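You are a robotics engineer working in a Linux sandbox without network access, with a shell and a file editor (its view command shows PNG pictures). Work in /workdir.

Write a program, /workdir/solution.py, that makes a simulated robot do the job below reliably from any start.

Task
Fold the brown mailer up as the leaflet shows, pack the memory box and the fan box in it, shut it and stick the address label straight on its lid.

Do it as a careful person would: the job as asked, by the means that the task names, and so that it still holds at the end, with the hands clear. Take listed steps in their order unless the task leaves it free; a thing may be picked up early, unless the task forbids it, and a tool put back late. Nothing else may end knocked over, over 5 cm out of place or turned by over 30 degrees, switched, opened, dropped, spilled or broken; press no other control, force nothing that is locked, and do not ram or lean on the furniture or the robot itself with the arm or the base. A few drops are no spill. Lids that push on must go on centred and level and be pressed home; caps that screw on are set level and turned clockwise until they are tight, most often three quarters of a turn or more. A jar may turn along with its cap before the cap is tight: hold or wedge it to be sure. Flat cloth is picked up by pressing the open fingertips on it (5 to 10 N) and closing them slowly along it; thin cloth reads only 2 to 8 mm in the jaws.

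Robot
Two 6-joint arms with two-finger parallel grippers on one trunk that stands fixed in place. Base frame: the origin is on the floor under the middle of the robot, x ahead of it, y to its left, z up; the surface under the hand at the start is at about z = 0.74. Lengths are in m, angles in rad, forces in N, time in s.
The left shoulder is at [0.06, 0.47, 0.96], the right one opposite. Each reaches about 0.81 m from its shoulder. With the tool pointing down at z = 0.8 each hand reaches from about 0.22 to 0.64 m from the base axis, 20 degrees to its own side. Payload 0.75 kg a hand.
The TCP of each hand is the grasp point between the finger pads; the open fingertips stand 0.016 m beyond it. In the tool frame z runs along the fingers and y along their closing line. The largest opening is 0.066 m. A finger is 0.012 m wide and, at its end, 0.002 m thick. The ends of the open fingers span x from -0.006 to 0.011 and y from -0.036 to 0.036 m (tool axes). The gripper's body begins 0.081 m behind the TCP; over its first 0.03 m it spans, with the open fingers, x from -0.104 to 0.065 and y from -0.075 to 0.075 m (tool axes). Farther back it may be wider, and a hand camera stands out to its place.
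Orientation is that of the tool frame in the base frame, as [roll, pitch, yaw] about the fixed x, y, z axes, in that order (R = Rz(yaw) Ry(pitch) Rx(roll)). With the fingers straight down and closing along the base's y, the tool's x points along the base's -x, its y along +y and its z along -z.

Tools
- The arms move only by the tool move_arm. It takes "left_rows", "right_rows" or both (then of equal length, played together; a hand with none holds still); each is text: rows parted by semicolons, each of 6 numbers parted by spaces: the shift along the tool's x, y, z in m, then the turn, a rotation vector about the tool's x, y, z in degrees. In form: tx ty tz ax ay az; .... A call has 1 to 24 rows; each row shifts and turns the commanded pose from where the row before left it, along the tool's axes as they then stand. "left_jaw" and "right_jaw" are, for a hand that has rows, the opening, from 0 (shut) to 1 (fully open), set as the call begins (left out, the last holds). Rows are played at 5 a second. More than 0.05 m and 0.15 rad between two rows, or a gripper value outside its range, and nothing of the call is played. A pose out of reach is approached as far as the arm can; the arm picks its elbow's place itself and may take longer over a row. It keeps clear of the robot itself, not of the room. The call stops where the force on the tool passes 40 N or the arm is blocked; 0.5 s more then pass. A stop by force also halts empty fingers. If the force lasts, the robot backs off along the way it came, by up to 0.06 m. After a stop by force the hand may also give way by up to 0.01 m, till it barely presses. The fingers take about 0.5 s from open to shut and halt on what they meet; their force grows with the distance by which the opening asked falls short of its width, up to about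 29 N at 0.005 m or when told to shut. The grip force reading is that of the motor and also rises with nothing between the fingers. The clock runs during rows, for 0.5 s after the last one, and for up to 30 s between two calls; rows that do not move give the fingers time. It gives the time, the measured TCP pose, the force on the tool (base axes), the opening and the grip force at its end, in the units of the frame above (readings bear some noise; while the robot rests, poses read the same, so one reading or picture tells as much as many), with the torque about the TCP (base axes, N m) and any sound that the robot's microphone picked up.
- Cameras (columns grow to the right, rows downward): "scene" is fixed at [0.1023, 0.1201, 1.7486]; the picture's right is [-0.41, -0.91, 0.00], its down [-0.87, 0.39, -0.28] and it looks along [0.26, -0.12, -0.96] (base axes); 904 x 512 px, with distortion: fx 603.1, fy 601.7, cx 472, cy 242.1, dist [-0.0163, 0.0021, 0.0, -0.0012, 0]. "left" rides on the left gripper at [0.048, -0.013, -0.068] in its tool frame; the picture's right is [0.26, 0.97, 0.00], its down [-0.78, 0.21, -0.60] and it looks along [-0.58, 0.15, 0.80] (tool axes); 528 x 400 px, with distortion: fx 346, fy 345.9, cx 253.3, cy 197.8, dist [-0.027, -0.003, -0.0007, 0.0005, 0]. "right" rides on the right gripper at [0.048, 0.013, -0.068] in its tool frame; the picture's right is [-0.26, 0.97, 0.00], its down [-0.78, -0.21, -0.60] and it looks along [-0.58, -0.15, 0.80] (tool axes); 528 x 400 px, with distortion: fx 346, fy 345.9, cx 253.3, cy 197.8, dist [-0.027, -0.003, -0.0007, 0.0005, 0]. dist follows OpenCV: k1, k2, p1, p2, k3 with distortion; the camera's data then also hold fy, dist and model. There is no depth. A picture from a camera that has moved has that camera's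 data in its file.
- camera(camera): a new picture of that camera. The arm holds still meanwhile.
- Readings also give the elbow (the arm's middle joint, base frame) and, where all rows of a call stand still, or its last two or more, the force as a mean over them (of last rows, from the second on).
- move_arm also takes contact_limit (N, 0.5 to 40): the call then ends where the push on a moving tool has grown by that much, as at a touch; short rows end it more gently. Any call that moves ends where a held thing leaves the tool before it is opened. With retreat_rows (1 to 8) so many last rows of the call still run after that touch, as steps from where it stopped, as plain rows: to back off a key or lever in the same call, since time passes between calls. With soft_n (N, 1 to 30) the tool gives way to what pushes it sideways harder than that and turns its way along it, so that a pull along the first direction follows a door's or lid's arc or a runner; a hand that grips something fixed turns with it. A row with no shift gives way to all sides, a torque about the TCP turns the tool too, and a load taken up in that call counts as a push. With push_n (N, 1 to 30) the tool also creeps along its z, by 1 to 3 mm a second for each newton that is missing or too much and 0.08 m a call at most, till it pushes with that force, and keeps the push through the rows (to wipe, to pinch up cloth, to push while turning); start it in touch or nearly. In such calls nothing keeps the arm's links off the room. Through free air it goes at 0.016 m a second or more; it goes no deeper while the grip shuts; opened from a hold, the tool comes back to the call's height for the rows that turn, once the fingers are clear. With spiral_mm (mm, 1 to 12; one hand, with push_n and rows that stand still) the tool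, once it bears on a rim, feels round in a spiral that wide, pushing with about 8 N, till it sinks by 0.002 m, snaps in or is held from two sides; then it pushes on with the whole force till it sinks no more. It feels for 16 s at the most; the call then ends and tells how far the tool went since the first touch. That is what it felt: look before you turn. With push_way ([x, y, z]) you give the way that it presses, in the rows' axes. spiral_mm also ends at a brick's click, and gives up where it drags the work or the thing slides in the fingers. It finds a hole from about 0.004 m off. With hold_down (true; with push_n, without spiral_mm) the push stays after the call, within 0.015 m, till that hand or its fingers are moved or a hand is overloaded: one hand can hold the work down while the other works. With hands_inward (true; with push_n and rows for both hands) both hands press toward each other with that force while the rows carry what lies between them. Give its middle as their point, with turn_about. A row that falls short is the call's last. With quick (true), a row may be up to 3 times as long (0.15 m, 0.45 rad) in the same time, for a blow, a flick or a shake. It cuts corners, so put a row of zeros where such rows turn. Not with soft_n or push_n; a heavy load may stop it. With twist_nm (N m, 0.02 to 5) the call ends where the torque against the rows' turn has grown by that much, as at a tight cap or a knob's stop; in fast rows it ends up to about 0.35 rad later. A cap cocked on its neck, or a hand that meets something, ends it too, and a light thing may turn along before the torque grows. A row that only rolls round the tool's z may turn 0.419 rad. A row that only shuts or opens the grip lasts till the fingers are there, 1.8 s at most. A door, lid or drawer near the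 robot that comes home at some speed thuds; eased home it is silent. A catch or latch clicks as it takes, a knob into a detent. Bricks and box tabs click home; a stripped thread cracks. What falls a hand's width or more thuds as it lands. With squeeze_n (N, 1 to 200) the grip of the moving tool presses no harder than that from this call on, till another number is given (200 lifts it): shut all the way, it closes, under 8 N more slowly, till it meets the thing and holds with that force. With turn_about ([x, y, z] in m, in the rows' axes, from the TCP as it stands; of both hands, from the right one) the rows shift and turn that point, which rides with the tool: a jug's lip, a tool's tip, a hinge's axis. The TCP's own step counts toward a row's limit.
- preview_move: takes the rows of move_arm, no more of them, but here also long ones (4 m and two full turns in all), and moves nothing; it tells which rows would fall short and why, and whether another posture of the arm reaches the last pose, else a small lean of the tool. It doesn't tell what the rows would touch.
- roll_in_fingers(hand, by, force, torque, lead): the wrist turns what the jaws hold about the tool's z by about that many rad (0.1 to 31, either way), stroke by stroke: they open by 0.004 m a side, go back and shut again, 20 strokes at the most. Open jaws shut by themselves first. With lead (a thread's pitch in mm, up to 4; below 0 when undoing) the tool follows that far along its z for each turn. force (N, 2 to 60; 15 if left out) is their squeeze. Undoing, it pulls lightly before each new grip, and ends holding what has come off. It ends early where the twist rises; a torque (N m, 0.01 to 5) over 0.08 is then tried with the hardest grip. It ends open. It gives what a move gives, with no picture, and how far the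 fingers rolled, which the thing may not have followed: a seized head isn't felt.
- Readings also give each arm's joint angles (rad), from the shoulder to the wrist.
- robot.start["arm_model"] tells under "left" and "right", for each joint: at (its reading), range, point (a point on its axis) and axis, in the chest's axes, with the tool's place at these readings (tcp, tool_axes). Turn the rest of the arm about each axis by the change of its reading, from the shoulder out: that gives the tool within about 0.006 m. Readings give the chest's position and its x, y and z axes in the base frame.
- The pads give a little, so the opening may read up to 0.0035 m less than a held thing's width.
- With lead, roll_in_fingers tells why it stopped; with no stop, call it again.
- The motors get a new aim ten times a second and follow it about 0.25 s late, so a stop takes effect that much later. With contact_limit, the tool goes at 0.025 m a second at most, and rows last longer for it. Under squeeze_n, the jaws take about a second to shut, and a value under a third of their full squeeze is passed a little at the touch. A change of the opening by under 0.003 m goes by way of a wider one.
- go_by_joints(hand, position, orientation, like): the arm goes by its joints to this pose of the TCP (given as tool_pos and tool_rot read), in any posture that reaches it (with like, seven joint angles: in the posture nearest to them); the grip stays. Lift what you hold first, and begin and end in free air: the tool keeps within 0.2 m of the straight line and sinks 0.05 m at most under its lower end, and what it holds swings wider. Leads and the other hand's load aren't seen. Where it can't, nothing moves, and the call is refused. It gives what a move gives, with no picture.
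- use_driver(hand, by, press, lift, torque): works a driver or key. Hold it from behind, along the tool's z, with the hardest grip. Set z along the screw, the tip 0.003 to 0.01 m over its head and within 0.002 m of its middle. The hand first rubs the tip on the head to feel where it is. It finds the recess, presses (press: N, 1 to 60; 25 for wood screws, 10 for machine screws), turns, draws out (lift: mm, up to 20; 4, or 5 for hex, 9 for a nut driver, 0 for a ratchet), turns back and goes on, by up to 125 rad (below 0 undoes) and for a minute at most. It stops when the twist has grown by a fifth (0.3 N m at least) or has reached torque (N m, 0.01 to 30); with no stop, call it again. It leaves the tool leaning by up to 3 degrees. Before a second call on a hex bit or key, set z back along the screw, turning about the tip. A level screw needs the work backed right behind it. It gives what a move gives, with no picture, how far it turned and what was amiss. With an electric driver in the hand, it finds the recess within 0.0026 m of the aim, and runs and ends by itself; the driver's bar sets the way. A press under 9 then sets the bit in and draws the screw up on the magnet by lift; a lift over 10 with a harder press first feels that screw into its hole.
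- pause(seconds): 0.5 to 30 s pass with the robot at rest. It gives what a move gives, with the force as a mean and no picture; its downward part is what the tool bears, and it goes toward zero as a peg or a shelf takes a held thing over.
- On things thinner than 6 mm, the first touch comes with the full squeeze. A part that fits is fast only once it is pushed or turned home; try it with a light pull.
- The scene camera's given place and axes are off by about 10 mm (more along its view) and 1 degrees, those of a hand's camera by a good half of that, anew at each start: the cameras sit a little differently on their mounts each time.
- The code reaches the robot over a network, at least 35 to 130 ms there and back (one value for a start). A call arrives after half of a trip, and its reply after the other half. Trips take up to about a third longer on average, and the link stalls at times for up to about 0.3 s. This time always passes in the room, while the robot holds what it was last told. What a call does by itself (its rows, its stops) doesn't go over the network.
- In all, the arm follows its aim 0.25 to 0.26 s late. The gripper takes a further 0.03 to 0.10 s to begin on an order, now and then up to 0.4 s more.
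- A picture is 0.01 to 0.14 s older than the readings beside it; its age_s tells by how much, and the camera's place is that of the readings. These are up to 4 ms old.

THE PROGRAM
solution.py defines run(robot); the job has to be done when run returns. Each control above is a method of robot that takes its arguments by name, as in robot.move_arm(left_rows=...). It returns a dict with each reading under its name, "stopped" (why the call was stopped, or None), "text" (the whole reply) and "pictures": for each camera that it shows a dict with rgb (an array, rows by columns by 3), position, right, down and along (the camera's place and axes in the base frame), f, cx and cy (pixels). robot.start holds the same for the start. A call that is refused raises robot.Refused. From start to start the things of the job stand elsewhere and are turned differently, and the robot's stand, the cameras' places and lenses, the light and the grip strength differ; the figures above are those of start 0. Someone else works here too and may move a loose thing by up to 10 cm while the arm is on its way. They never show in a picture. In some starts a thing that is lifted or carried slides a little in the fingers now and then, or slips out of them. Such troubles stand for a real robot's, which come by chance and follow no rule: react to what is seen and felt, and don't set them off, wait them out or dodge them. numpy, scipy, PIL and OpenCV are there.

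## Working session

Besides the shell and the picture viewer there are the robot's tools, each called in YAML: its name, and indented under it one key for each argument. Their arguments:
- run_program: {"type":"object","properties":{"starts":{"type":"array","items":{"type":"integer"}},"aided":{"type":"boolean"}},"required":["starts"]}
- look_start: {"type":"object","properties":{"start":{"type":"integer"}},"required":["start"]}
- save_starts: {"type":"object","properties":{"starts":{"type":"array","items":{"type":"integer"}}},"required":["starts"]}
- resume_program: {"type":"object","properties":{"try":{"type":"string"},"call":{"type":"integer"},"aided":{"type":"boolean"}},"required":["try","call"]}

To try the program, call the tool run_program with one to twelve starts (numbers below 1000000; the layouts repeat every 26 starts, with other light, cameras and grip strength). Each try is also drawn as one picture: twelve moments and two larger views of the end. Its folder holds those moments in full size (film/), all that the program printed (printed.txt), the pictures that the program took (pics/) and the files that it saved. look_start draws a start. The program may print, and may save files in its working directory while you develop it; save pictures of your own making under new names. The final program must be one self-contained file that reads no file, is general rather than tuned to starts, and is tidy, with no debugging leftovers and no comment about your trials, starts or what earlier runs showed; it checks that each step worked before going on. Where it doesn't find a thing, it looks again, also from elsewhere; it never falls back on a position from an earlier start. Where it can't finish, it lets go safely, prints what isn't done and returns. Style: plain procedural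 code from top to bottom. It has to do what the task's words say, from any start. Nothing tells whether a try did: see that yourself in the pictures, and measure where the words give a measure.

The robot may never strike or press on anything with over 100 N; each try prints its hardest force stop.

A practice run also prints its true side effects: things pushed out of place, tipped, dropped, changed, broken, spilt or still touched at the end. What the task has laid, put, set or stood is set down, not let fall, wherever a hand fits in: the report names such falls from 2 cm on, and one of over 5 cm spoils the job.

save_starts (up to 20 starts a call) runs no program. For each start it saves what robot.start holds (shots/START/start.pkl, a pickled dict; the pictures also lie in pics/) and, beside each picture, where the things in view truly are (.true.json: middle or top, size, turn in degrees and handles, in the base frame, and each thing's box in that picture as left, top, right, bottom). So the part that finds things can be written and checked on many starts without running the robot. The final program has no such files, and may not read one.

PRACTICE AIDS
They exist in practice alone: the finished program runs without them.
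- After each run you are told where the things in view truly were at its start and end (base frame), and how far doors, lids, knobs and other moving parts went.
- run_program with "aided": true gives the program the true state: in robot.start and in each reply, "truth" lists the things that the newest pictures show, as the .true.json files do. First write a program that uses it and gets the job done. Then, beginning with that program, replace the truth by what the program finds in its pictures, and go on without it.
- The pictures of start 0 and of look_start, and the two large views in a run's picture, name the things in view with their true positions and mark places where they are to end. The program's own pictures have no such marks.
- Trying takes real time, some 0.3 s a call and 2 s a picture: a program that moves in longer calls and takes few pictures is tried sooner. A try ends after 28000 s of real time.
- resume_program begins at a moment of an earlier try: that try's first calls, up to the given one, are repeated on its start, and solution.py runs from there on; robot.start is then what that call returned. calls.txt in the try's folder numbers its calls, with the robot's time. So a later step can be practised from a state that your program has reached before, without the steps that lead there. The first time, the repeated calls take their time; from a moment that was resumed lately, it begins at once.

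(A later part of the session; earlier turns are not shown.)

```bash
cd /workdir && ls && ls dev && wc -l dev/*.py
```

```text
dev
pics
runs
shots
solution.py
start0
summ.py
b
cal.pkl
calfit.py
calfit2.py
calfit3.py
calvals.py
core.py
dbg.py
dims.py
e1.py
e10.py
e11.py
e12.py
e13.py
e14.py
e15.py
e16.py
e17.py
e2.py
e3.py
e4.py
e5.py
e6.py
e7.py
e8.py
e9.py
flatfit.py
geo.py
kfit.py
kin.py
layouts.py
lib0.py
lib1.py
mock.py
mont.py
opt.py
outline.py
outline2.py
part_1model.py
part_2travel.py
part_5erect.py
part_7shut.py
r
servofit.py
top.py
    29 dev/calfit.py
    38 dev/calfit2.py
    50 dev/calfit3.py
     1 dev/calvals.py
   332 dev/core.py
    99 dev/dbg.py
    18 dev/dims.py
    18 dev/e1.py
    28 dev/e10.py
    17 dev/e11.py
     8 dev/e12.py
    22 dev/e13.py
    18 dev/e14.py
    20 dev/e15.py
    50 dev/e16.py
     4 dev/e17.py
    28 dev/e2.py
    26 dev/e3.py
    19 dev/e4.py
    23 dev/e5.py
    27 dev/e6.py
    25 dev/e7.py
    30 dev/e8.py
    23 dev/e9.py
    57 dev/flatfit.py
    21 dev/geo.py
    17 dev/kfit.py
    18 dev/kin.py
    25 dev/layouts.py
    30 dev/lib0.py
    67 dev/lib1.py
    36 dev/mock.py
    12 dev/mont.py
    52 dev/opt.py
    54 dev/outline.py
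    63 dev/outline2.py
    67 dev/part_1model.py
    83 dev/part_2travel.py
   305 dev/part_5erect.py
    46 dev/part_7shut.py
    19 dev/servofit.py
    11 dev/top.py
  1936 total
```

```bash
cd /workdir && cat dev/core.py dev/part_1model.py dev/part_2travel.py
```

```text
"""Folds the mailer, packs the two boxes, shuts it and sticks the label on.

Lengths are in mm. The world frame is the robot's base frame with z = 0 on the table.
The mailer's frame lies under the middle of its floor: x to the right, y to the lid, z up.
A pose is a 4 x 4 matrix; that of a hand has its origin between the two fingertips.
"""
import cv2
import numpy as np
from scipy.ndimage import map_coordinates
from scipy.optimize import least_squares
from scipy.spatial import cKDTree
from scipy.spatial.transform import Rotation

L, R = 'left', 'right'
UP = np.array([0., 0., 1.])


class Failed(Exception):
    """A step of the job that could not be done."""


# ---------------------------------------------------------------- geometry

def unit(v):
    return np.asarray(v, float) / np.linalg.norm(v)


def make(p=(0, 0, 0), rot=None):
    T = np.eye(4)
    T[:3, 3] = p
    if rot is not None:
        T[:3, :3] = rot
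    return T


def shift(x, y, z):
    return make((x, y, z))


def spin(vector):
    return cv2.Rodrigues(np.asarray(vector, float))[0]


def spin_of(T):
    return Rotation.from_matrix(T[:3, :3]).as_rotvec()


def turn(axis, degrees, about=(0, 0, 0)):
    rot = spin(unit(axis) * np.radians(degrees))
    return make(about - rot @ np.asarray(about, float), rot)


def inv(T):
    return make(-T[:3, :3].T @ T[:3, 3], T[:3, :3].T)


def apply(T, points):
    return np.asarray(points, float) @ T[:3, :3].T + T[:3, 3]


def sin(degrees):
    return np.sin(np.radians(degrees))


def cos(degrees):
    return np.cos(np.radians(degrees))


def heading(v):
    return np.degrees(np.arctan2(v[1], v[0]))


def tool(p, roll, tilt=0, toward=0):
    """Fingertips at p with the camera's side facing roll, then tilted to point toward a heading."""
    T = turn((sin(toward), -cos(toward), 0), tilt) @ turn(UP, roll) @ turn((1, 0, 0), 180)
    return make(p, T[:3, :3])


def between(A, B, step=35, angle=6.3):
    rv = spin_of(inv(A) @ B)
    way = B[:3, 3] - A[:3, 3]
    n = int(max(1, np.ceil(np.linalg.norm(way) / step), np.ceil(np.degrees(np.linalg.norm(rv)) / angle)))
    return [make(A[:3, 3] + way * i / n, A[:3, :3] @ spin(rv * i / n)) for i in range(1, n + 1)]


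# ---------------------------------------------------------------- the arms

TABLE = 740.
SIDE = {L: -1, R: 1}
SHOULDER = {L: np.array([60., 470., 220.]), R: np.array([60., -470., 220.])}
UPPER_ARM, FOREARM, HAND, BEND = np.hypot(300, 59.55), 300., 199.8, np.arctan2(59.55, 300)
TIP = shift(3.6, 0, 17)
LOW = np.array([-3.02, -1.78, 0.3, -3.02, -1.8, -3.02])
HIGH = np.array([3.02, 1.205, 3.07, 3.02, 2.17, 3.02])
STIFFNESS = np.array([54., 300., 250., 20., 50., 10.])
MOUNT = {L: make((47.4, -12.6, -67.3), spin(np.radians([-31.15, -23.9, 72.5]))),
         R: make((47.3, 12.3, -68.1), spin(np.radians([-25.65, -33.3, 100.8])))}

now = {}
arm = {L: {}, R: {}}


def about_y(a):
    c, s = np.cos(a), np.sin(a)
    return np.array([[c, 0, s], [0, 1, 0], [-s, 0, c]])


def about_z(a):
    c, s = np.cos(a), np.sin(a)
    return np.array([[c, -s, 0], [s, c, 0], [0, 0, 1]])


def forward(hand, q):
    """The TCP's pose as the robot reckons it from its joints."""
    s = SIDE[hand]
    waist = about_z(s * q[0])
    fore = waist @ about_y(q[1] + q[2])
    rot = fore @ about_z(s * q[3]) @ about_y(q[4]) @ about_z(s * q[5])
    elbow = SHOULDER[hand] + UPPER_ARM * (waist @ about_y(q[1] + BEND))[:, 2]
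    return make(elbow + FOREARM * fore[:, 2] + HAND * rot[:, 2], rot)


def backward(hand, T, near):
    """The joints for a TCP pose that lie nearest to the given ones; too far a pose breaks the elbow's limit."""
    s = SIDE[hand]
    w = T[:3, 3] - HAND * T[:3, 2] - SHOULDER[hand]
    d = min(np.linalg.norm(w), UPPER_ARM + FOREARM - 1e-6)
    q0 = s * np.arctan2(w[1], w[0])
    q1 = (np.arctan2(np.hypot(w[0], w[1]), w[2]) - BEND
          - np.arccos((UPPER_ARM ** 2 + d * d - FOREARM ** 2) / (2 * UPPER_ARM * d)))
    q2 = np.pi + BEND - np.arccos((UPPER_ARM ** 2 + FOREARM ** 2 - d * d) / (2 * UPPER_ARM * FOREARM))
    M = (about_z(s * q0) @ about_y(q1 + q2)).T @ T[:3, :3]
    pitch = np.arccos(np.clip(M[2, 2], -1, 1))
    changes = [np.array([q0, q1, q2, s * np.arctan2(f * M[1, 2], f * M[0, 2]), f * pitch,
                         s * np.arctan2(f * M[2, 1], -f * M[2, 0])]) - near for f in (1, -1)]
    return near + min(((c + np.pi) % (2 * np.pi) - np.pi for c in changes), key=lambda c: c @ c)


def base_error(hand, errors):
    return make(SHOULDER[hand] + errors[12:15], spin([errors[15], errors[16], 0])) @ make(-SHOULDER[hand])


def true_pose(hand, q, errors=None):
    """Where the fingertips really are; errors: camera mount (6), joint offsets (6), arm base (5)."""
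    errors = arm[hand]['errors'] if errors is None else errors
    return base_error(hand, errors) @ forward(hand, q + errors[6:12]) @ TIP


def joints_for(hand, T, near=None):
    errors = arm[hand]['errors']
    near = arm[hand]['q'] if near is None else near
    return backward(hand, inv(base_error(hand, errors)) @ T @ inv(TIP), near + errors[6:12]) - errors[6:12]


def mount(hand, errors=None):
    """The camera's pose in the fingertips' frame."""
    errors = arm[hand]['errors'] if errors is None else errors
    return inv(TIP) @ make(MOUNT[hand][:3, 3] + errors[:3], spin(errors[3:6]) @ MOUNT[hand][:3, :3])


def follow(hand, path, near=None):
    joints = []
    for T in path:
        near = joints_for(hand, T, near)
        joints.append(near)
    return np.array(joints)


def allowed(q):
    return bool(np.all((q > LOW) & (q < HIGH)))


def read_pose(hand):
    reply = now['reply']
    return make(np.array(reply[hand + '_tool_pos']) * 1000 - TABLE * UP,
                Rotation.from_euler('xyz', reply[hand + '_tool_rot']).as_matrix())


def read_joints(hand):
    return backward(hand, read_pose(hand), np.delete(now['reply'][hand + '_joint angles'], 2))


def where(hand):
    return true_pose(hand, read_joints(hand))


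def aim(hand):
    return true_pose(hand, arm[hand]['q'])


def width(hand):
    return now['reply'][hand + '_width'] * 1000


def force(hand):
    return np.array(now['reply'][hand + '_ft_force'])


def lag(q, way):
    """How far the joints stay behind their command, from friction and from the arm's weight."""
    s, c = np.sin([q[1] + q[2], q[3], q[4]]), np.cos([q[1] + q[2], q[3], q[4]])
    elbow = 3.09 * s[0] + 0.54 * (s[0] * c[2] + c[0] * c[1] * s[2])
    shoulder = 5.82 * np.sin(q[1] + BEND) + elbow
    stick = np.array([4.6, 2.6 + 1.65 * abs(shoulder), 3 * elbow, 3.5, 3, 6.7])
    sag = np.array([0, 2.4 * shoulder + 2, 4.3 * elbow, -8.6 * s.prod(), -2, 0])
    return (stick * way - sag) / 1000


def give(hand, q, push):
    """How far the joints yield when the fingertips push with this force."""
    tips = np.array([(forward(hand, q + dq) @ TIP)[:3, 3] for dq in np.r_[np.eye(6), np.zeros((1, 6))] * 1e-3])
    return (tips[:6] - tips[6]) @ push / STIFFNESS


def take_over(hand):
    arm[hand].update(command=read_joints(hand), q=read_joints(hand), way=np.zeros(6), press=0 * UP, exact=False)


def begin(robot):
    now.update(robot=robot, reply=robot.start)
    for hand in arm:
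        arm[hand]['errors'] = np.zeros(17)
        take_over(hand)


def commands_for(hand, joints, press):
    a = arm[hand]
    commands = [a['command']]
    for q, level in zip(joints, np.linspace(a['press'], press, len(joints) + 1)[1:]):
        change = q - a['q'] + give(hand, q, level - a['press'])
        a.update(way=np.clip(a['way'] + 300 * change, -1, 1), q=q, press=level)
        commands.append(np.clip(q + lag(q, a['way']) + give(hand, q, level), LOW - 0.015, HIGH + 0.015))
    a['command'] = commands[-1]
    return commands


def rows_between(hand, first, last, count):
    poses = [forward(hand, q) for q in np.linspace(first, last, count + 1)]
    steps = [inv(A) @ B for A, B in zip(poses, poses[1:])]
    return [np.r_[step[:3, 3] / 1000, np.degrees(spin_of(step))] for step in steps]


def rows_needed(hand, first, last):
    count = int(np.abs(last - first).max() / 0.2) + 1
    while any(np.linalg.norm(row[:3]) > 0.042 or np.linalg.norm(row[3:]) > 8.2
              for row in rows_between(hand, first, last, count)):
        count += 1
    return count


def play(joints, jaws=None, presses=None, **options):
    """Takes the arms through equally long lists of joint angles. Returns why it stopped, if it did."""
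    for hand, path in joints.items():
        if not allowed(path):
            raise Failed('the %s arm does not reach' % hand)
    commands = {hand: commands_for(hand, path, (presses or {}).get(hand, arm[hand]['press']))
                for hand, path in joints.items()}
    rows = {hand: [] for hand in joints}
    for i in range(len(path)):
        count = max(rows_needed(hand, *commands[hand][i:i + 2]) for hand in joints)
        for hand in joints:
            rows[hand] += rows_between(hand, *commands[hand][i:i + 2], count)
    for first in range(0, len(rows[hand]), 24):
        call = {hand + '_jaw': float(np.clip(gap / 66, 0, 1)) for hand, gap in (jaws or {}).items() if not first}
        for hand in joints:
            call[hand + '_rows'] = ';'.join(' '.join('%.6f' % v for v in row) for row in rows[hand][first:first + 24])
        reply = now['reply'] = now['robot'].move_arm(**call, **options)
        trouble = reply['stopped'] or next((key for key in reply if 'out of reach' in key), None)
        if trouble:
            for hand in joints:
                take_over(hand)
            return trouble
    return None


def route(hand, poses, step=35, angle=6.3):
    path, last = [], aim(hand)
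    for T in poses:
        path += between(last, T, step, angle)
        last = T
    return path


def move(hand, *poses, step=35, angle=6.3, jaw=None, press=None, **options):
    return play({hand: follow(hand, route(hand, poses, step, angle))}, None if jaw is None else {hand: jaw},
                None if press is None else {hand: press}, **options)


def grip(hand, gap, **options):
    move(hand, aim(hand), aim(hand), jaw=gap, **options)
    return width(hand)


def bear(hand, newtons):
    move(hand, aim(hand), aim(hand), aim(hand), press=-newtons * UP)


def settle(hand, T, within=1, axes=(1, 1, 1)):
    """Goes to a pose and aims past it by as much as the fingertips fall short."""
    move(hand, T, step=8)
    for _ in range(3):
        short = (T - where(hand))[:3, 3] * axes
        if np.linalg.norm(short) > within:
            move(hand, make(np.clip(0.8 * short, -4, 4)) @ aim(hand))


def wait(seconds):
    now['reply'] = now['robot'].pause(seconds=seconds)


def slack(joints):
    """Degrees by which the joints stay off their stops, the wrist off straight and the elbow off stretched."""
    return np.degrees(min((joints - LOW).min(), (HIGH - joints).min(), np.abs(joints[:, 4]).min() + 0.02,
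                          joints[:, 2].min() - 0.85))


def posture(hand, *poses):
    """The joints at the first pose with the wrist on the side that suits all the poses better."""
    q = joints_for(hand, poses[0])
    both = [joints_for(hand, poses[0], (near + np.pi) % (2 * np.pi) - np.pi)
            for near in (q, q * [1, 1, 1, 1, -1, 1] + [0, 0, 0, np.pi, 0, np.pi])]
    return max(both, key=lambda q: min((HIGH - np.abs(follow(hand, poses, q)))[:, 3:].min(), 0.3) - 0.05 * abs(q[3]))


def reset(hand):
    """Gives the arm its pose outright, after which the commanded pose is known exactly."""
    q = arm[hand]['q'] + lag(arm[hand]['q'], 0)
    T = forward(hand, q)
    now['reply'] = now['robot'].go_by_joints(
        hand=hand, position=list((T[:3, 3] + TABLE * UP) / 1000), like=list(np.insert(q, 2, 0)),
        orientation=list(Rotation.from_matrix(T[:3, :3]).as_euler('xyz')))
    arm[hand].update(command=q, way=np.zeros(6), exact=True)


# ---------------------------------------------------------------- the mailer

def both_halves(half):
    return half + [(-u, v) for u, v in half[::-1]]


# Each panel: the panel it hangs on, a point of its crease, the way it leads out, its outline on the flat blank.
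PANELS = {
    'floor': (None, (0, 0), 0, both_halves([(93.3, -56.5), (93.3, 56.5)])),
    'front': ('floor', (0, -56.5), -90,
              both_halves([(3, -114.3), (8.3, -117.8), (10.8, -124.5), (90, -124.5), (90, -56.5)])),
    'back': ('floor', (0, 56.5), 90, both_halves([(90, 56.5), (90, 124.7)])),
    'lid': ('back', (0, 124.7), 90, both_halves([(82, 124.7), (82, 234)])),
    'tuck': ('lid', (0, 234), 90,
             both_halves([(77.2, 234), (77.2, 277), (75.7, 284), (71.5, 290.5), (65, 294.8), (58, 296.3)]))}
for side, sign in SIDE.items():
    ear = [(90, 59.5), (139.5, 59.5), (142.5, 62.5), (142.5, 106.4), (118, 120.6), (90, 122.5)]
    for name, parent, outline in (
            ('front ear', 'front', [(u, -v) for u, v in ear[::-1]]),
            ('back ear', 'back', ear),
            ('outer', 'floor', [(93.3, -58), (161.3, -58), (161.3, 58), (93.3, 58)]),
            ('top', side + ' outer', [(161.3, -54), (168.1, -53.7), (168.1, 53.7), (161.3, 54)]),
            ('inner', side + ' top', [(168.1, -53.7), (234, -50.8), (234, 50.8), (168.1, 53.7)]),
            ('wing', 'lid', [(82, 127), (92, 128.6), (102, 133), (112.1, 140.4), (122.1, 150.4), (133.5, 164),
                             (141.5, 175), (141.5, 207.3), (82, 228.4)])):
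        PANELS[side + ' ' + name] = (parent, (sign * outline[0][0], 0), 90 - 90 * sign,
                                     [(sign * u, v) for u, v in outline[::sign]])
FLAT = dict.fromkeys(PANELS, 0.)


def crease(name, angle):
    _, point, out, _ = PANELS[name]
    return turn((sin(out), -cos(out), 0), angle, (*point, 1.5))


def panel(angles, name):
    """Takes points of the flat blank to where they lie in the mailer's frame with the creases at these angles."""
    parent = PANELS[name][0]
    return np.eye(4) if parent is None else panel(angles, parent) @ crease(name, angles[name])


def bite(u, v, toward, hand_up):
    """A hand that holds the flat blank at (u, v) between its pads, pointing toward a heading; hand_up is 1 or -1."""
    z, y = np.array([cos(toward), sin(toward), 0]), hand_up * UP
    return make((u, v, 1.5), np.column_stack([np.cross(y, z), y, z]))


def folding(name, hold, first, *later):
    """The poses of a hand that holds a panel while the creases go through these angles."""
    poses = [panel(first, name) @ hold]
    for change in later:
        n = int(sum(abs(angle - first[key]) for key, angle in change.items()) / 5.5) + 1
        for i in range(1, n + 1):
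            angles = {**first, **{key: first[key] + (angle - first[key]) * i / n for key, angle in change.items()}}
            poses.append(panel(angles, name) @ hold)
        first = angles
    return poses


mailer = {'pose': np.eye(4)}
creases = dict(FLAT)


def placed(name):
    return mailer['pose'] @ panel(creases, name)


# ---------------------------------------------------------------- keeping clear

def skin(*spans):
    grid = np.stack(np.meshgrid(*[np.linspace(a, b, (b - a) // 17 + 2) for a, b in spans]), -1).reshape(-1, 3)
    return grid[np.any([np.isin(grid[:, i], span) for i, span in enumerate(spans)], axis=0)]


FINGER = np.array([(a * (5.2 + 0.34 * d), b * (2.3 + 0.26 * d), -d)
                   for d in np.linspace(0, 77, 8) for a in (-1, 0, 1) for b in (0, 1)])
HOUSING = np.vstack([skin((-18, 12), (-75, 75), (-127, -98)), skin((25, 62), (-31, 31), (-117, -83)),
                     skin((-119, -30), (-25, 25), (-157, -112)), skin((-33, 27), (-40, 40), (-240, -127))])
PLATFORM_EDGE, PLATFORM_TOP = 175, 93
obstacles = {}


def arm_points(hand, q, gap):
    T = true_pose(hand, q)
    finger = FINGER + (0, gap / 2, 0)
    wrist = apply(T, (0, 0, -HAND - TIP[2, 3]))
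    fore = about_z(SIDE[hand] * q[0]) @ about_y(q[1] + q[2])
    forearm = [wrist + fore @ (x, y, -z) for z in range(0, 301, 20) for x in (-22, 22) for y in (-25, 25)]
    return np.vstack([apply(T, np.vstack([finger, finger * (1, -1, 1), HOUSING])), forearm])


def outside(points, outline):
    """How far points lie outside a convex outline, seen from above."""
    hull = cv2.convexHull(np.float32(outline)[:, :2].copy())[:, 0]
    edges = np.roll(hull, -1, 0) - hull
    normals = np.c_[edges[:, 1], -edges[:, 0]] / np.linalg.norm(edges, axis=1)[:, None]
    return (points[:, :2] @ normals.T - (hull * normals).sum(1)).max(1)


def clearances(hand, joints, gap=66):
    """The room that is left between an arm at these joint angles and each thing around it."""
    points = np.vstack([arm_points(hand, q, gap) for q in joints])
    other = R if hand == L else L
    room = {'table': points[:, 2].min(),
            'platform': np.hypot(np.maximum(points[:, 0] - PLATFORM_EDGE, 0),
                                 np.maximum(points[:, 2] - PLATFORM_TOP, 0)).min() - 25,
            'arm': cKDTree(arm_points(other, arm[other]['q'], 66)).query(points[::3], distance_upper_bound=99)[0].min() - 35}
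    for name, (outline, height) in obstacles.items():
        room[name] = np.maximum(outside(points, outline), points[:, 2] - height).min()
    for name in PANELS:
        local = apply(inv(placed(name)), points)
        room[name] = np.hypot(np.maximum(outside(local, PANELS[name][3]), 0), local[:, 2] - 1.5).min()
    return room


def ease(hand, poses, gap=66, touched=()):
    """The least of all margins, in degrees or mm, with which a hand goes through these poses."""
    joints = follow(hand, poses, posture(hand, *poses))
    if slack(joints) < 0:
        return slack(joints) - 100
    rooms = clearances(hand, joints, gap)
    return min(slack(joints), 3 * rooms.pop('table') + 25, *(rooms[name] for name in rooms if name not in touched))


def clear_way(hand, waypoints, margin):
    joints = np.vstack([np.linspace(a, b, int(np.abs((b - a) * [4, 4, 3, 2, 2, 1]).max() / 0.1) + 2)
                        for a, b in zip(waypoints, waypoints[1:])])
    return allowed(joints) and all(room >= margin[name] for name, room in clearances(hand, joints).items())


def travel(hand, T, jaw=None, ahead=()):
    """Brings a hand through free air to a pose, over or around what stands in the way."""
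    if not arm[hand]['exact']:
        reset(hand)
    start, goal = arm[hand]['q'], posture(hand, T, *ahead)
    ends = clearances(hand, [start, goal])
    margin = {name: min(18, room - 3) for name, room in ends.items()}
    ways = [[]]
    for height in (60, 120, 190, 270, 330):
        for draw in (0, 0.2, 0.4):
            over = [make(P[:3, 3] + draw * (SHOULDER[hand] - P[:3, 3]) * (1, 1, 0) + max(0, height - P[2, 3]) * UP,
                         P[:3, :3]) for P in (aim(hand), T)]
            ways.append(np.clip([joints_for(hand, over[0], start), joints_for(hand, over[1], goal)],
                                LOW + 0.02, HIGH - 0.02))
    for way in ways:
        if clear_way(hand, [start, *way, goal], margin):
            return play({hand: np.array([*way, goal])}, None if jaw is None else {hand: jaw}, {hand: 0 * UP})
    raise Failed('the %s hand finds no free way' % hand)
```

```bash
cd /workdir && cat dev/part_5erect.py dev/part_7shut.py
```

```text
# ---------------------------------------------------------------- folding the tray

def spot(x, y, yaw):
    return shift(x, y, 0) @ turn(UP, yaw)


def above(T, height):
    return shift(0, 0, height) @ T


def behind(T, distance):
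    return T @ shift(0, 0, -distance)


def start_flap(name, edge, length, roll, angle, skew=0):
    """Raises a flat flap: one finger bears on it by the crease while the other clamps its free edge."""
    out = PANELS[name][2]
    way = np.array([cos(out), sin(out), 0])
    M, edge = mailer['pose'], np.array([*edge, 5 * sin(abs(skew))])
    inward = -M[:3, :3] @ way

    def at(gap, tilt, a=0):
        hand = turn(np.cross(way, UP), tilt, edge) @ turn(way, skew, edge) @ tool(edge - 33 * way, roll)
        return M @ make(gap * way) @ turn(np.cross(way, UP), a, edge - length * way + 1.5 * UP) @ hand

    travel(L, above(at(5, -6), 25), 66)
    move(L, above(at(5, -6), 6), step=10)
    move(L, above(at(5, -6), -0.7), step=3)
    tell('down' + tips(L), [L])
    settle(L, above(at(-2, -6), -0.3), 1.2, (1, 1, 0))
    tell('slid' + tips(L), [L])
    move(L, at(-2, -2.2), angle=2, press=2 * inward - 3 * UP)
    move(L, at(-2, -2.2), at(-2, -2.2), press=5 * inward - 22 * UP)
    tell('pressed' + tips(L), [L])
    grip(L, 50, squeeze_n=9)
    tell('pinched' + tips(L) + ' g%.1f' % now['reply']['left_grip_force'], [L])
    move(L, *[at(-2, -2.2, a) for a in np.linspace(3, angle, 9)], press=-10 * UP)
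    tell('raised', [L])
    wait(3)
    tell('waited', [L])
    move(L, aim(L), aim(L), jaw=66, squeeze_n=200, press=0 * UP)
    move(L, behind(aim(L), 35))


def catch(name, edge, length, roll, tilt, twist=0):
    """Takes hold of a half-raised flap from above; the closing jaws draw it up into line with the hand."""
    out = PANELS[name][2]
    way, edge = np.array([cos(out), sin(out), 0]), np.array([*edge, 0])
    depth = 19 / cos(tilt)

    def over(a):
        askew = 90 - tilt - a
        gap = (depth * sin(askew) + 3) / cos(askew)
        rim = apply(turn(np.cross(way, UP), a, edge - length * way + 1.5 * UP), edge)
        return (mailer['pose'] @ tool(rim, roll, tilt, out + 180) @ shift(0, sin(out - roll) * gap / 2, depth)
                @ turn((0, 1, 0), twist))

    first = max(slope(name), 20)
    opening = (depth * sin(90 - tilt - first) + 3) / cos(90 - tilt - first) + 18
    travel(L, above(behind(over(first), 35), 10), opening)
    move(L, behind(over(first), 30), over(first), step=10)
    tell('closing', [L])
    move(L, *[over(a) for a in np.linspace(first, 90 - tilt, 8)], jaw=0)
    tell('caught', [L])


def slope(name):
    return np.degrees(np.arccos(np.clip(panel(creases, name)[2, 2], -1, 1)))


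def carry(*places):
    hold = inv(mailer['pose']) @ aim(L)
    stops = [mailer['pose'], *places]
    move(L, *[T @ hold for A, B in zip(stops, stops[1:]) for T in between(A, B, 12, 4)])
    mailer['pose'] = places[-1]
    tell('carried', [L])


def move_tray(*places, roll=180):
    hold = mailer['pose'] @ crease('front', 86) @ bite(-35, -95, 90, 1 if roll == 180 else -1)
    travel(L, behind(hold, 55), 56)
    move(L, hold, step=15)
    grip(L, 0)
    carry(*places)
    grip(L, 20)
    move(L, behind(aim(L), 60))


def crease_front(place):
    catch('front', (-35, -124.5), 68, 180, 25)
    hold = inv(mailer['pose'] @ crease('front', 65)) @ aim(L)

    def swing(*angles):
        move(L, *[mailer['pose'] @ crease('front', a) @ hold for a in angles])
        tell('crease', [L])

    swing(*np.linspace(70, 90, 5))
    carry(place)
    swing(*np.linspace(95, 151, 12))
    wait(9)
    swing(*np.linspace(143, 87, 11))
    grip(L, 20)
    move(L, behind(aim(L), 45))
    creases['front'] = 88


def start_back(place):
    """Tips the floor up by the left flap, so that the table folds the back wall."""
    catch('left inner', (-234, -15), 69, -90, 35, -28)
    carry(place)
    hold = inv(place) @ aim(L)
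    path = [above(place @ crease('back', -a) @ hold, 3) for a in np.linspace(0, 76, 14)]
    move(L, *path)
    tell('pitched', [L])
    wait(6)
    move(L, *path[::-1], place @ hold)
    hold_down((203, -10, 6))
    grip(L, 24)
    move(L, behind(aim(L), 50))
    creases.update({'back': 40, 'left inner': 30})


def hold_down(point, gap=66):
    p = apply(mailer['pose'], point)
    way = heading(p - SHOULDER[R])
    T = max((tool(p, way + 180, tilt, way) for tilt in ((25, 33, 42) if p[2] < 30 else (64, 69, 74))),
            key=lambda T: slack(posture(R, T)[None]))
    if clearances(R, [posture(R, T)])['arm'] < 20:
        travel(L, tool((330, 480, 190), 180))
    travel(R, above(T, 30), gap)
    move(R, T, step=8)
    bear(R, 18)


def let_up():
    move(R, above(aim(R), 25), step=8, press=0 * UP)
    move(R, behind(aim(R), 100))
    travel(R, tool((290, -130, 170), -120))


def push_over(name, lead, edge, state, roll, gap, lean=0):
    """The hand's pose for pushing a flap by its edge with the back of a finger."""
    out = PANELS[lead][2]
    way = np.array([cos(out), sin(out), 0])
    P = panel({**creases, **state}, name)
    slope = max(104.5, sum(state.values()))
    tip = apply(P, (*edge, 0)) - 20 * (cos(slope) * way + sin(slope) * UP)
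    return mailer['pose'] @ tool(tip + (2.3 + gap / 2) * way, roll, lean, 0)


def crease_back():
    def at(a):
        return push_over('left wing', 'back', (-116, 216.5), {'back': a}, 0, 0, 18)

    def on(u, v, a):
        return mailer['pose'] @ tool(apply(crease('back', a), (u, v, 0)) + (0, 2.3, 0), 0, 18, 0)

    first = creases['back']
    travel(L, mailer['pose'] @ shift(0, 12, 40) @ inv(mailer['pose']) @ at(first), 0)
    move(L, above(aim(L), -40))
    move(L, *[at(a) for a in np.linspace(first, 142, 20)])
    tell('back', [L, R])
    move(L, on(-70, 175, 142), on(-50, 117, 143), step=12)
    move(L, on(-50, 117, 147), step=2, press=-3 * UP)
    tell('back', [L, R])
    wait(10)
    tell('waited', [L, R])
    move(L, on(-50, 117, 140), step=3, press=0 * UP)
    move(L, on(-70, 175, 140), at(140), step=20)
    move(L, *[at(a) for a in np.linspace(135, 72, 10)])
    creases['back'] = 88
    move(L, behind(aim(L), 50))


# For each ear and wing: the point that is pushed, and the hand's tilt, heading and roll at each of
# the SWING angles, such that only the fingertips touch the card.
SWING = (-28, 18, 62, 105, 146)
PUSHES = {
    'left front ear': ((-133, -74), (36, 39, 41, 43, 48), (72, 58, 40, 20, 0), (235, 222, 207, 192, 176)),
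    'left back ear': ((-133, 74), (43, 45, 43, 42, 41), (-56, -35, -10, 8, 24), (150, 160, 172, 187, 200)),
    'right front ear': ((133, -74), (22, 36, 40, 40, 48), (125, 162, 165, 165, 178), (60, 60, 60, 60, 70)),
    'right back ear': ((133, 74), (50, 50, 50, 48, 41), (225, 210, 180, 150, 123), (160, 138, 102, 82, 80)),
    'left wing': ((-130, 188), (40, 42, 50, 60, 70), (-30, -30, -28, -15, 0), (300, 300, 303, 320, 340)),
    'right wing': ((130, 188), (78, 78, 78, 78, 78), (210, 210, 208, 195, 180), (320, 320, 317, 300, 280))}


def push_round(name, angle):
    """Pushes an ear or a wing so far past square that it springs back to square."""
    point, *hand = PUSHES[name]

    def at(a):
        tip = apply(panel({**creases, 'front': 90, 'back': 90, name: a}, name), (*point, -4))
        tilt, toward, roll = (np.interp(a, SWING, values) for values in hand)
        return mailer['pose'] @ tool(tip, roll, tilt, toward)

    path = [at(a) for a in np.linspace(creases[name] - 14, angle, 20)]
    travel(L, behind(path[0], 60), 0, path)
    move(L, *path, step=15)
    tell(name, [L])
    wait(8)
    move(L, *[at(a) for a in np.linspace(angle, 68, 8)])
    move(L, behind(aim(L), 70))
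    creases[name] = 87


def right_walls(side):
    """Nudges the front and back walls upright, so that their ears lie low enough for the side to roll over them."""
    s, M = SIDE[side], mailer['pose']
    for wall, path in (('back', [tool((s * 128, v, 140), 90 - s * 15, 25, 90 + 90 * s) for v in (112, 52)]),
                       ('front', [tool((s * 60, v, 52), 90 - s * 90) for v in (-98, -61)])):
        travel(L, behind(M @ path[0], 45), 0)
        move(L, *[M @ T for T in path], M @ path[1], step=9)
        tell('nudged back %.0f' % back_angle(), [L])
        move(L, M @ path[0], behind(M @ path[0], 45))
        creases[wall] = 88


def side_angles(side, lift, curl):
    top = max(0, curl - 40) * 9 / 14
    return {**creases, side + ' outer': lift, side + ' top': top, side + ' inner': curl - top}


def raise_side(side):
    s, inner = SIDE[side], side + ' inner'
    catch(inner, (s * 234, s * 15), 69, s * 90, 35, -28)
    hold = inv(mailer['pose'] @ panel(side_angles(side, 0, 55), inner)) @ aim(L)

    def swing(*stages):
        move(L, *[mailer['pose'] @ T for T in folding(inner, hold, *[side_angles(side, *stage) for stage in stages])])
        tell('swung', [L])

    swing((0, 55), (45, 60))
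    swing((45, 60), (90, 40))
    wait(7)
    swing((90, 40), (55, 35))
    grip(L, 24)
    move(L, behind(aim(L), 40))
    creases.update(side_angles(side, 52, 35))


def roll_side(side):
    """Pushes the inner wall over, then down close to its fold; forks the double wall and draws the tabs down."""
    s, M = SIDE[side], mailer['pose']

    def fork(u, z):
        return M @ tool((s * u, 0, z), 90, 12, 90)

    def against(lift):
        steep = max(104.5, lift + curl)
        u, _, z = apply(panel({**creases, side + ' outer': lift}, side + ' inner'), (s * 234, 0, 0))
        return fork(s * u - 30 * cos(steep) + 21.3, z - 30 * sin(steep))

    first, curl = creases[side + ' outer'] - 9, creases[side + ' top'] + creases[side + ' inner']
    travel(L, behind(against(first), 50), 38)
    move(L, *[against(lift) for lift in np.linspace(first, 90, 10)], step=12)
    tell('upright', [L])
    move(L, fork(86, 98), fork(93, 80), fork(96, 62), step=4)
    tell('top', [L])
    move(L, fork(77, 54), fork(77, 21), step=4)
    tell('forked', [L])
    move(L, fork(90, 23), step=3, jaw=0)
    grip(L, 0)
    tell('pinched', [L])
    grip(L, 0, squeeze_n=12)
    move(L, fork(90, 14), step=2, press=-14 * UP)
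    tell('drawn', [L])
    move(L, aim(L), aim(L), jaw=22, squeeze_n=200, press=0 * UP)
    move(L, behind(aim(L), 80))
    creases.update(side_angles(side, 90, 180))


def take_wall(side):
    hold = mailer['pose'] @ tool((SIDE[side] * 90, -8, 45), 90, 10, 90)
    travel(L, behind(hold, 45), 30)
    move(L, hold, step=12)
    grip(L, 0)


def leave_wall():
    grip(L, 26)
    move(L, behind(aim(L), 50))


def carry_by_wall(side, *places):
    take_wall(side)
    carry(*[above(T, 4) for T in (mailer['pose'], *places)], places[-1])
    leave_wall()


def tip_over(place):
    """Stands the tray on its open side, so that the table folds that side's outer wall."""
    home = mailer['pose']
    take_wall(L)
    carry(place)
    M = place
    path = [above(M @ crease('right outer', -a) @ inv(M) @ aim(L), 2 + a / 8) for a in np.linspace(0, 93, 17)]
    move(L, *path)
    tell('tipped', [L])
    wait(7)
    move(L, *path[::-1], above(path[0], -2))
    carry(home)
    leave_wall()
    creases['right outer'] = 48


# ---------------------------------------------------------------- shutting the lid

def crease_tuck():
    def poses(hold, first, last):
        return [mailer['pose'] @ T for T in folding('tuck', hold, {**creases, 'tuck': first}, {'tuck': last})]

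    holds = [bite(-56, 277, toward, up) for toward in (-20, -32, -45) for up in (1, -1)]
    hold = max(holds, key=lambda hold: ease(L, poses(hold, 0, 100)[::6], 3, PANELS))
    path = poses(hold, 0, 100)
    travel(L, behind(path[0], 55), 40, path)
    move(L, path[0], step=12)
    grip(L, 0)
    tell('tuck held', [L])
    move(L, *path)
    tell('tuck bent', [L])
    wait(7)
    move(L, *poses(hold, 100, 58))
    grip(L, 16)
    move(L, behind(aim(L), 55))
    creases['tuck'] = 58


def shut_lid():
    """One open finger keeps the tuck flap bent in while the other presses the lid down."""
    M = mailer['pose']

    def at(lid, tuck):
        tip = apply(panel({**creases, 'lid': lid, 'tuck': tuck}, 'tuck'), (0, 279, 0))
        lean = max(-5, lid - np.degrees(np.arccos((45 * sin(tuck) + 2) / 66)))
        return M @ tool(tip, 0, lean, 90) @ shift(0, -33, 0)

    lid, tuck = creases['lid'], creases['tuck']
    stages = [(lid, tuck - 8), (15, 76), (42, 82), (54, 116), (65, 110)]
    travel(L, above(at(*stages[0]), 30), 66)
    for a, b in zip(stages, stages[1:]):
        move(L, *[at(*stage) for stage in np.linspace(a, b, 8)], step=12)
        tell(b, [L])
    snap(L); mark('tucked')
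    let_up()
    move(L, M @ tool((0, 6, 70), 0, -8, 90) @ shift(0, 33, 0), step=3, angle=3)
    tell('down', [L])
    wait(8)
    move(L, above(aim(L), 40), step=5)
    creases.update({'lid': 90, 'tuck': 90, 'left wing': 90, 'right wing': 90})
```

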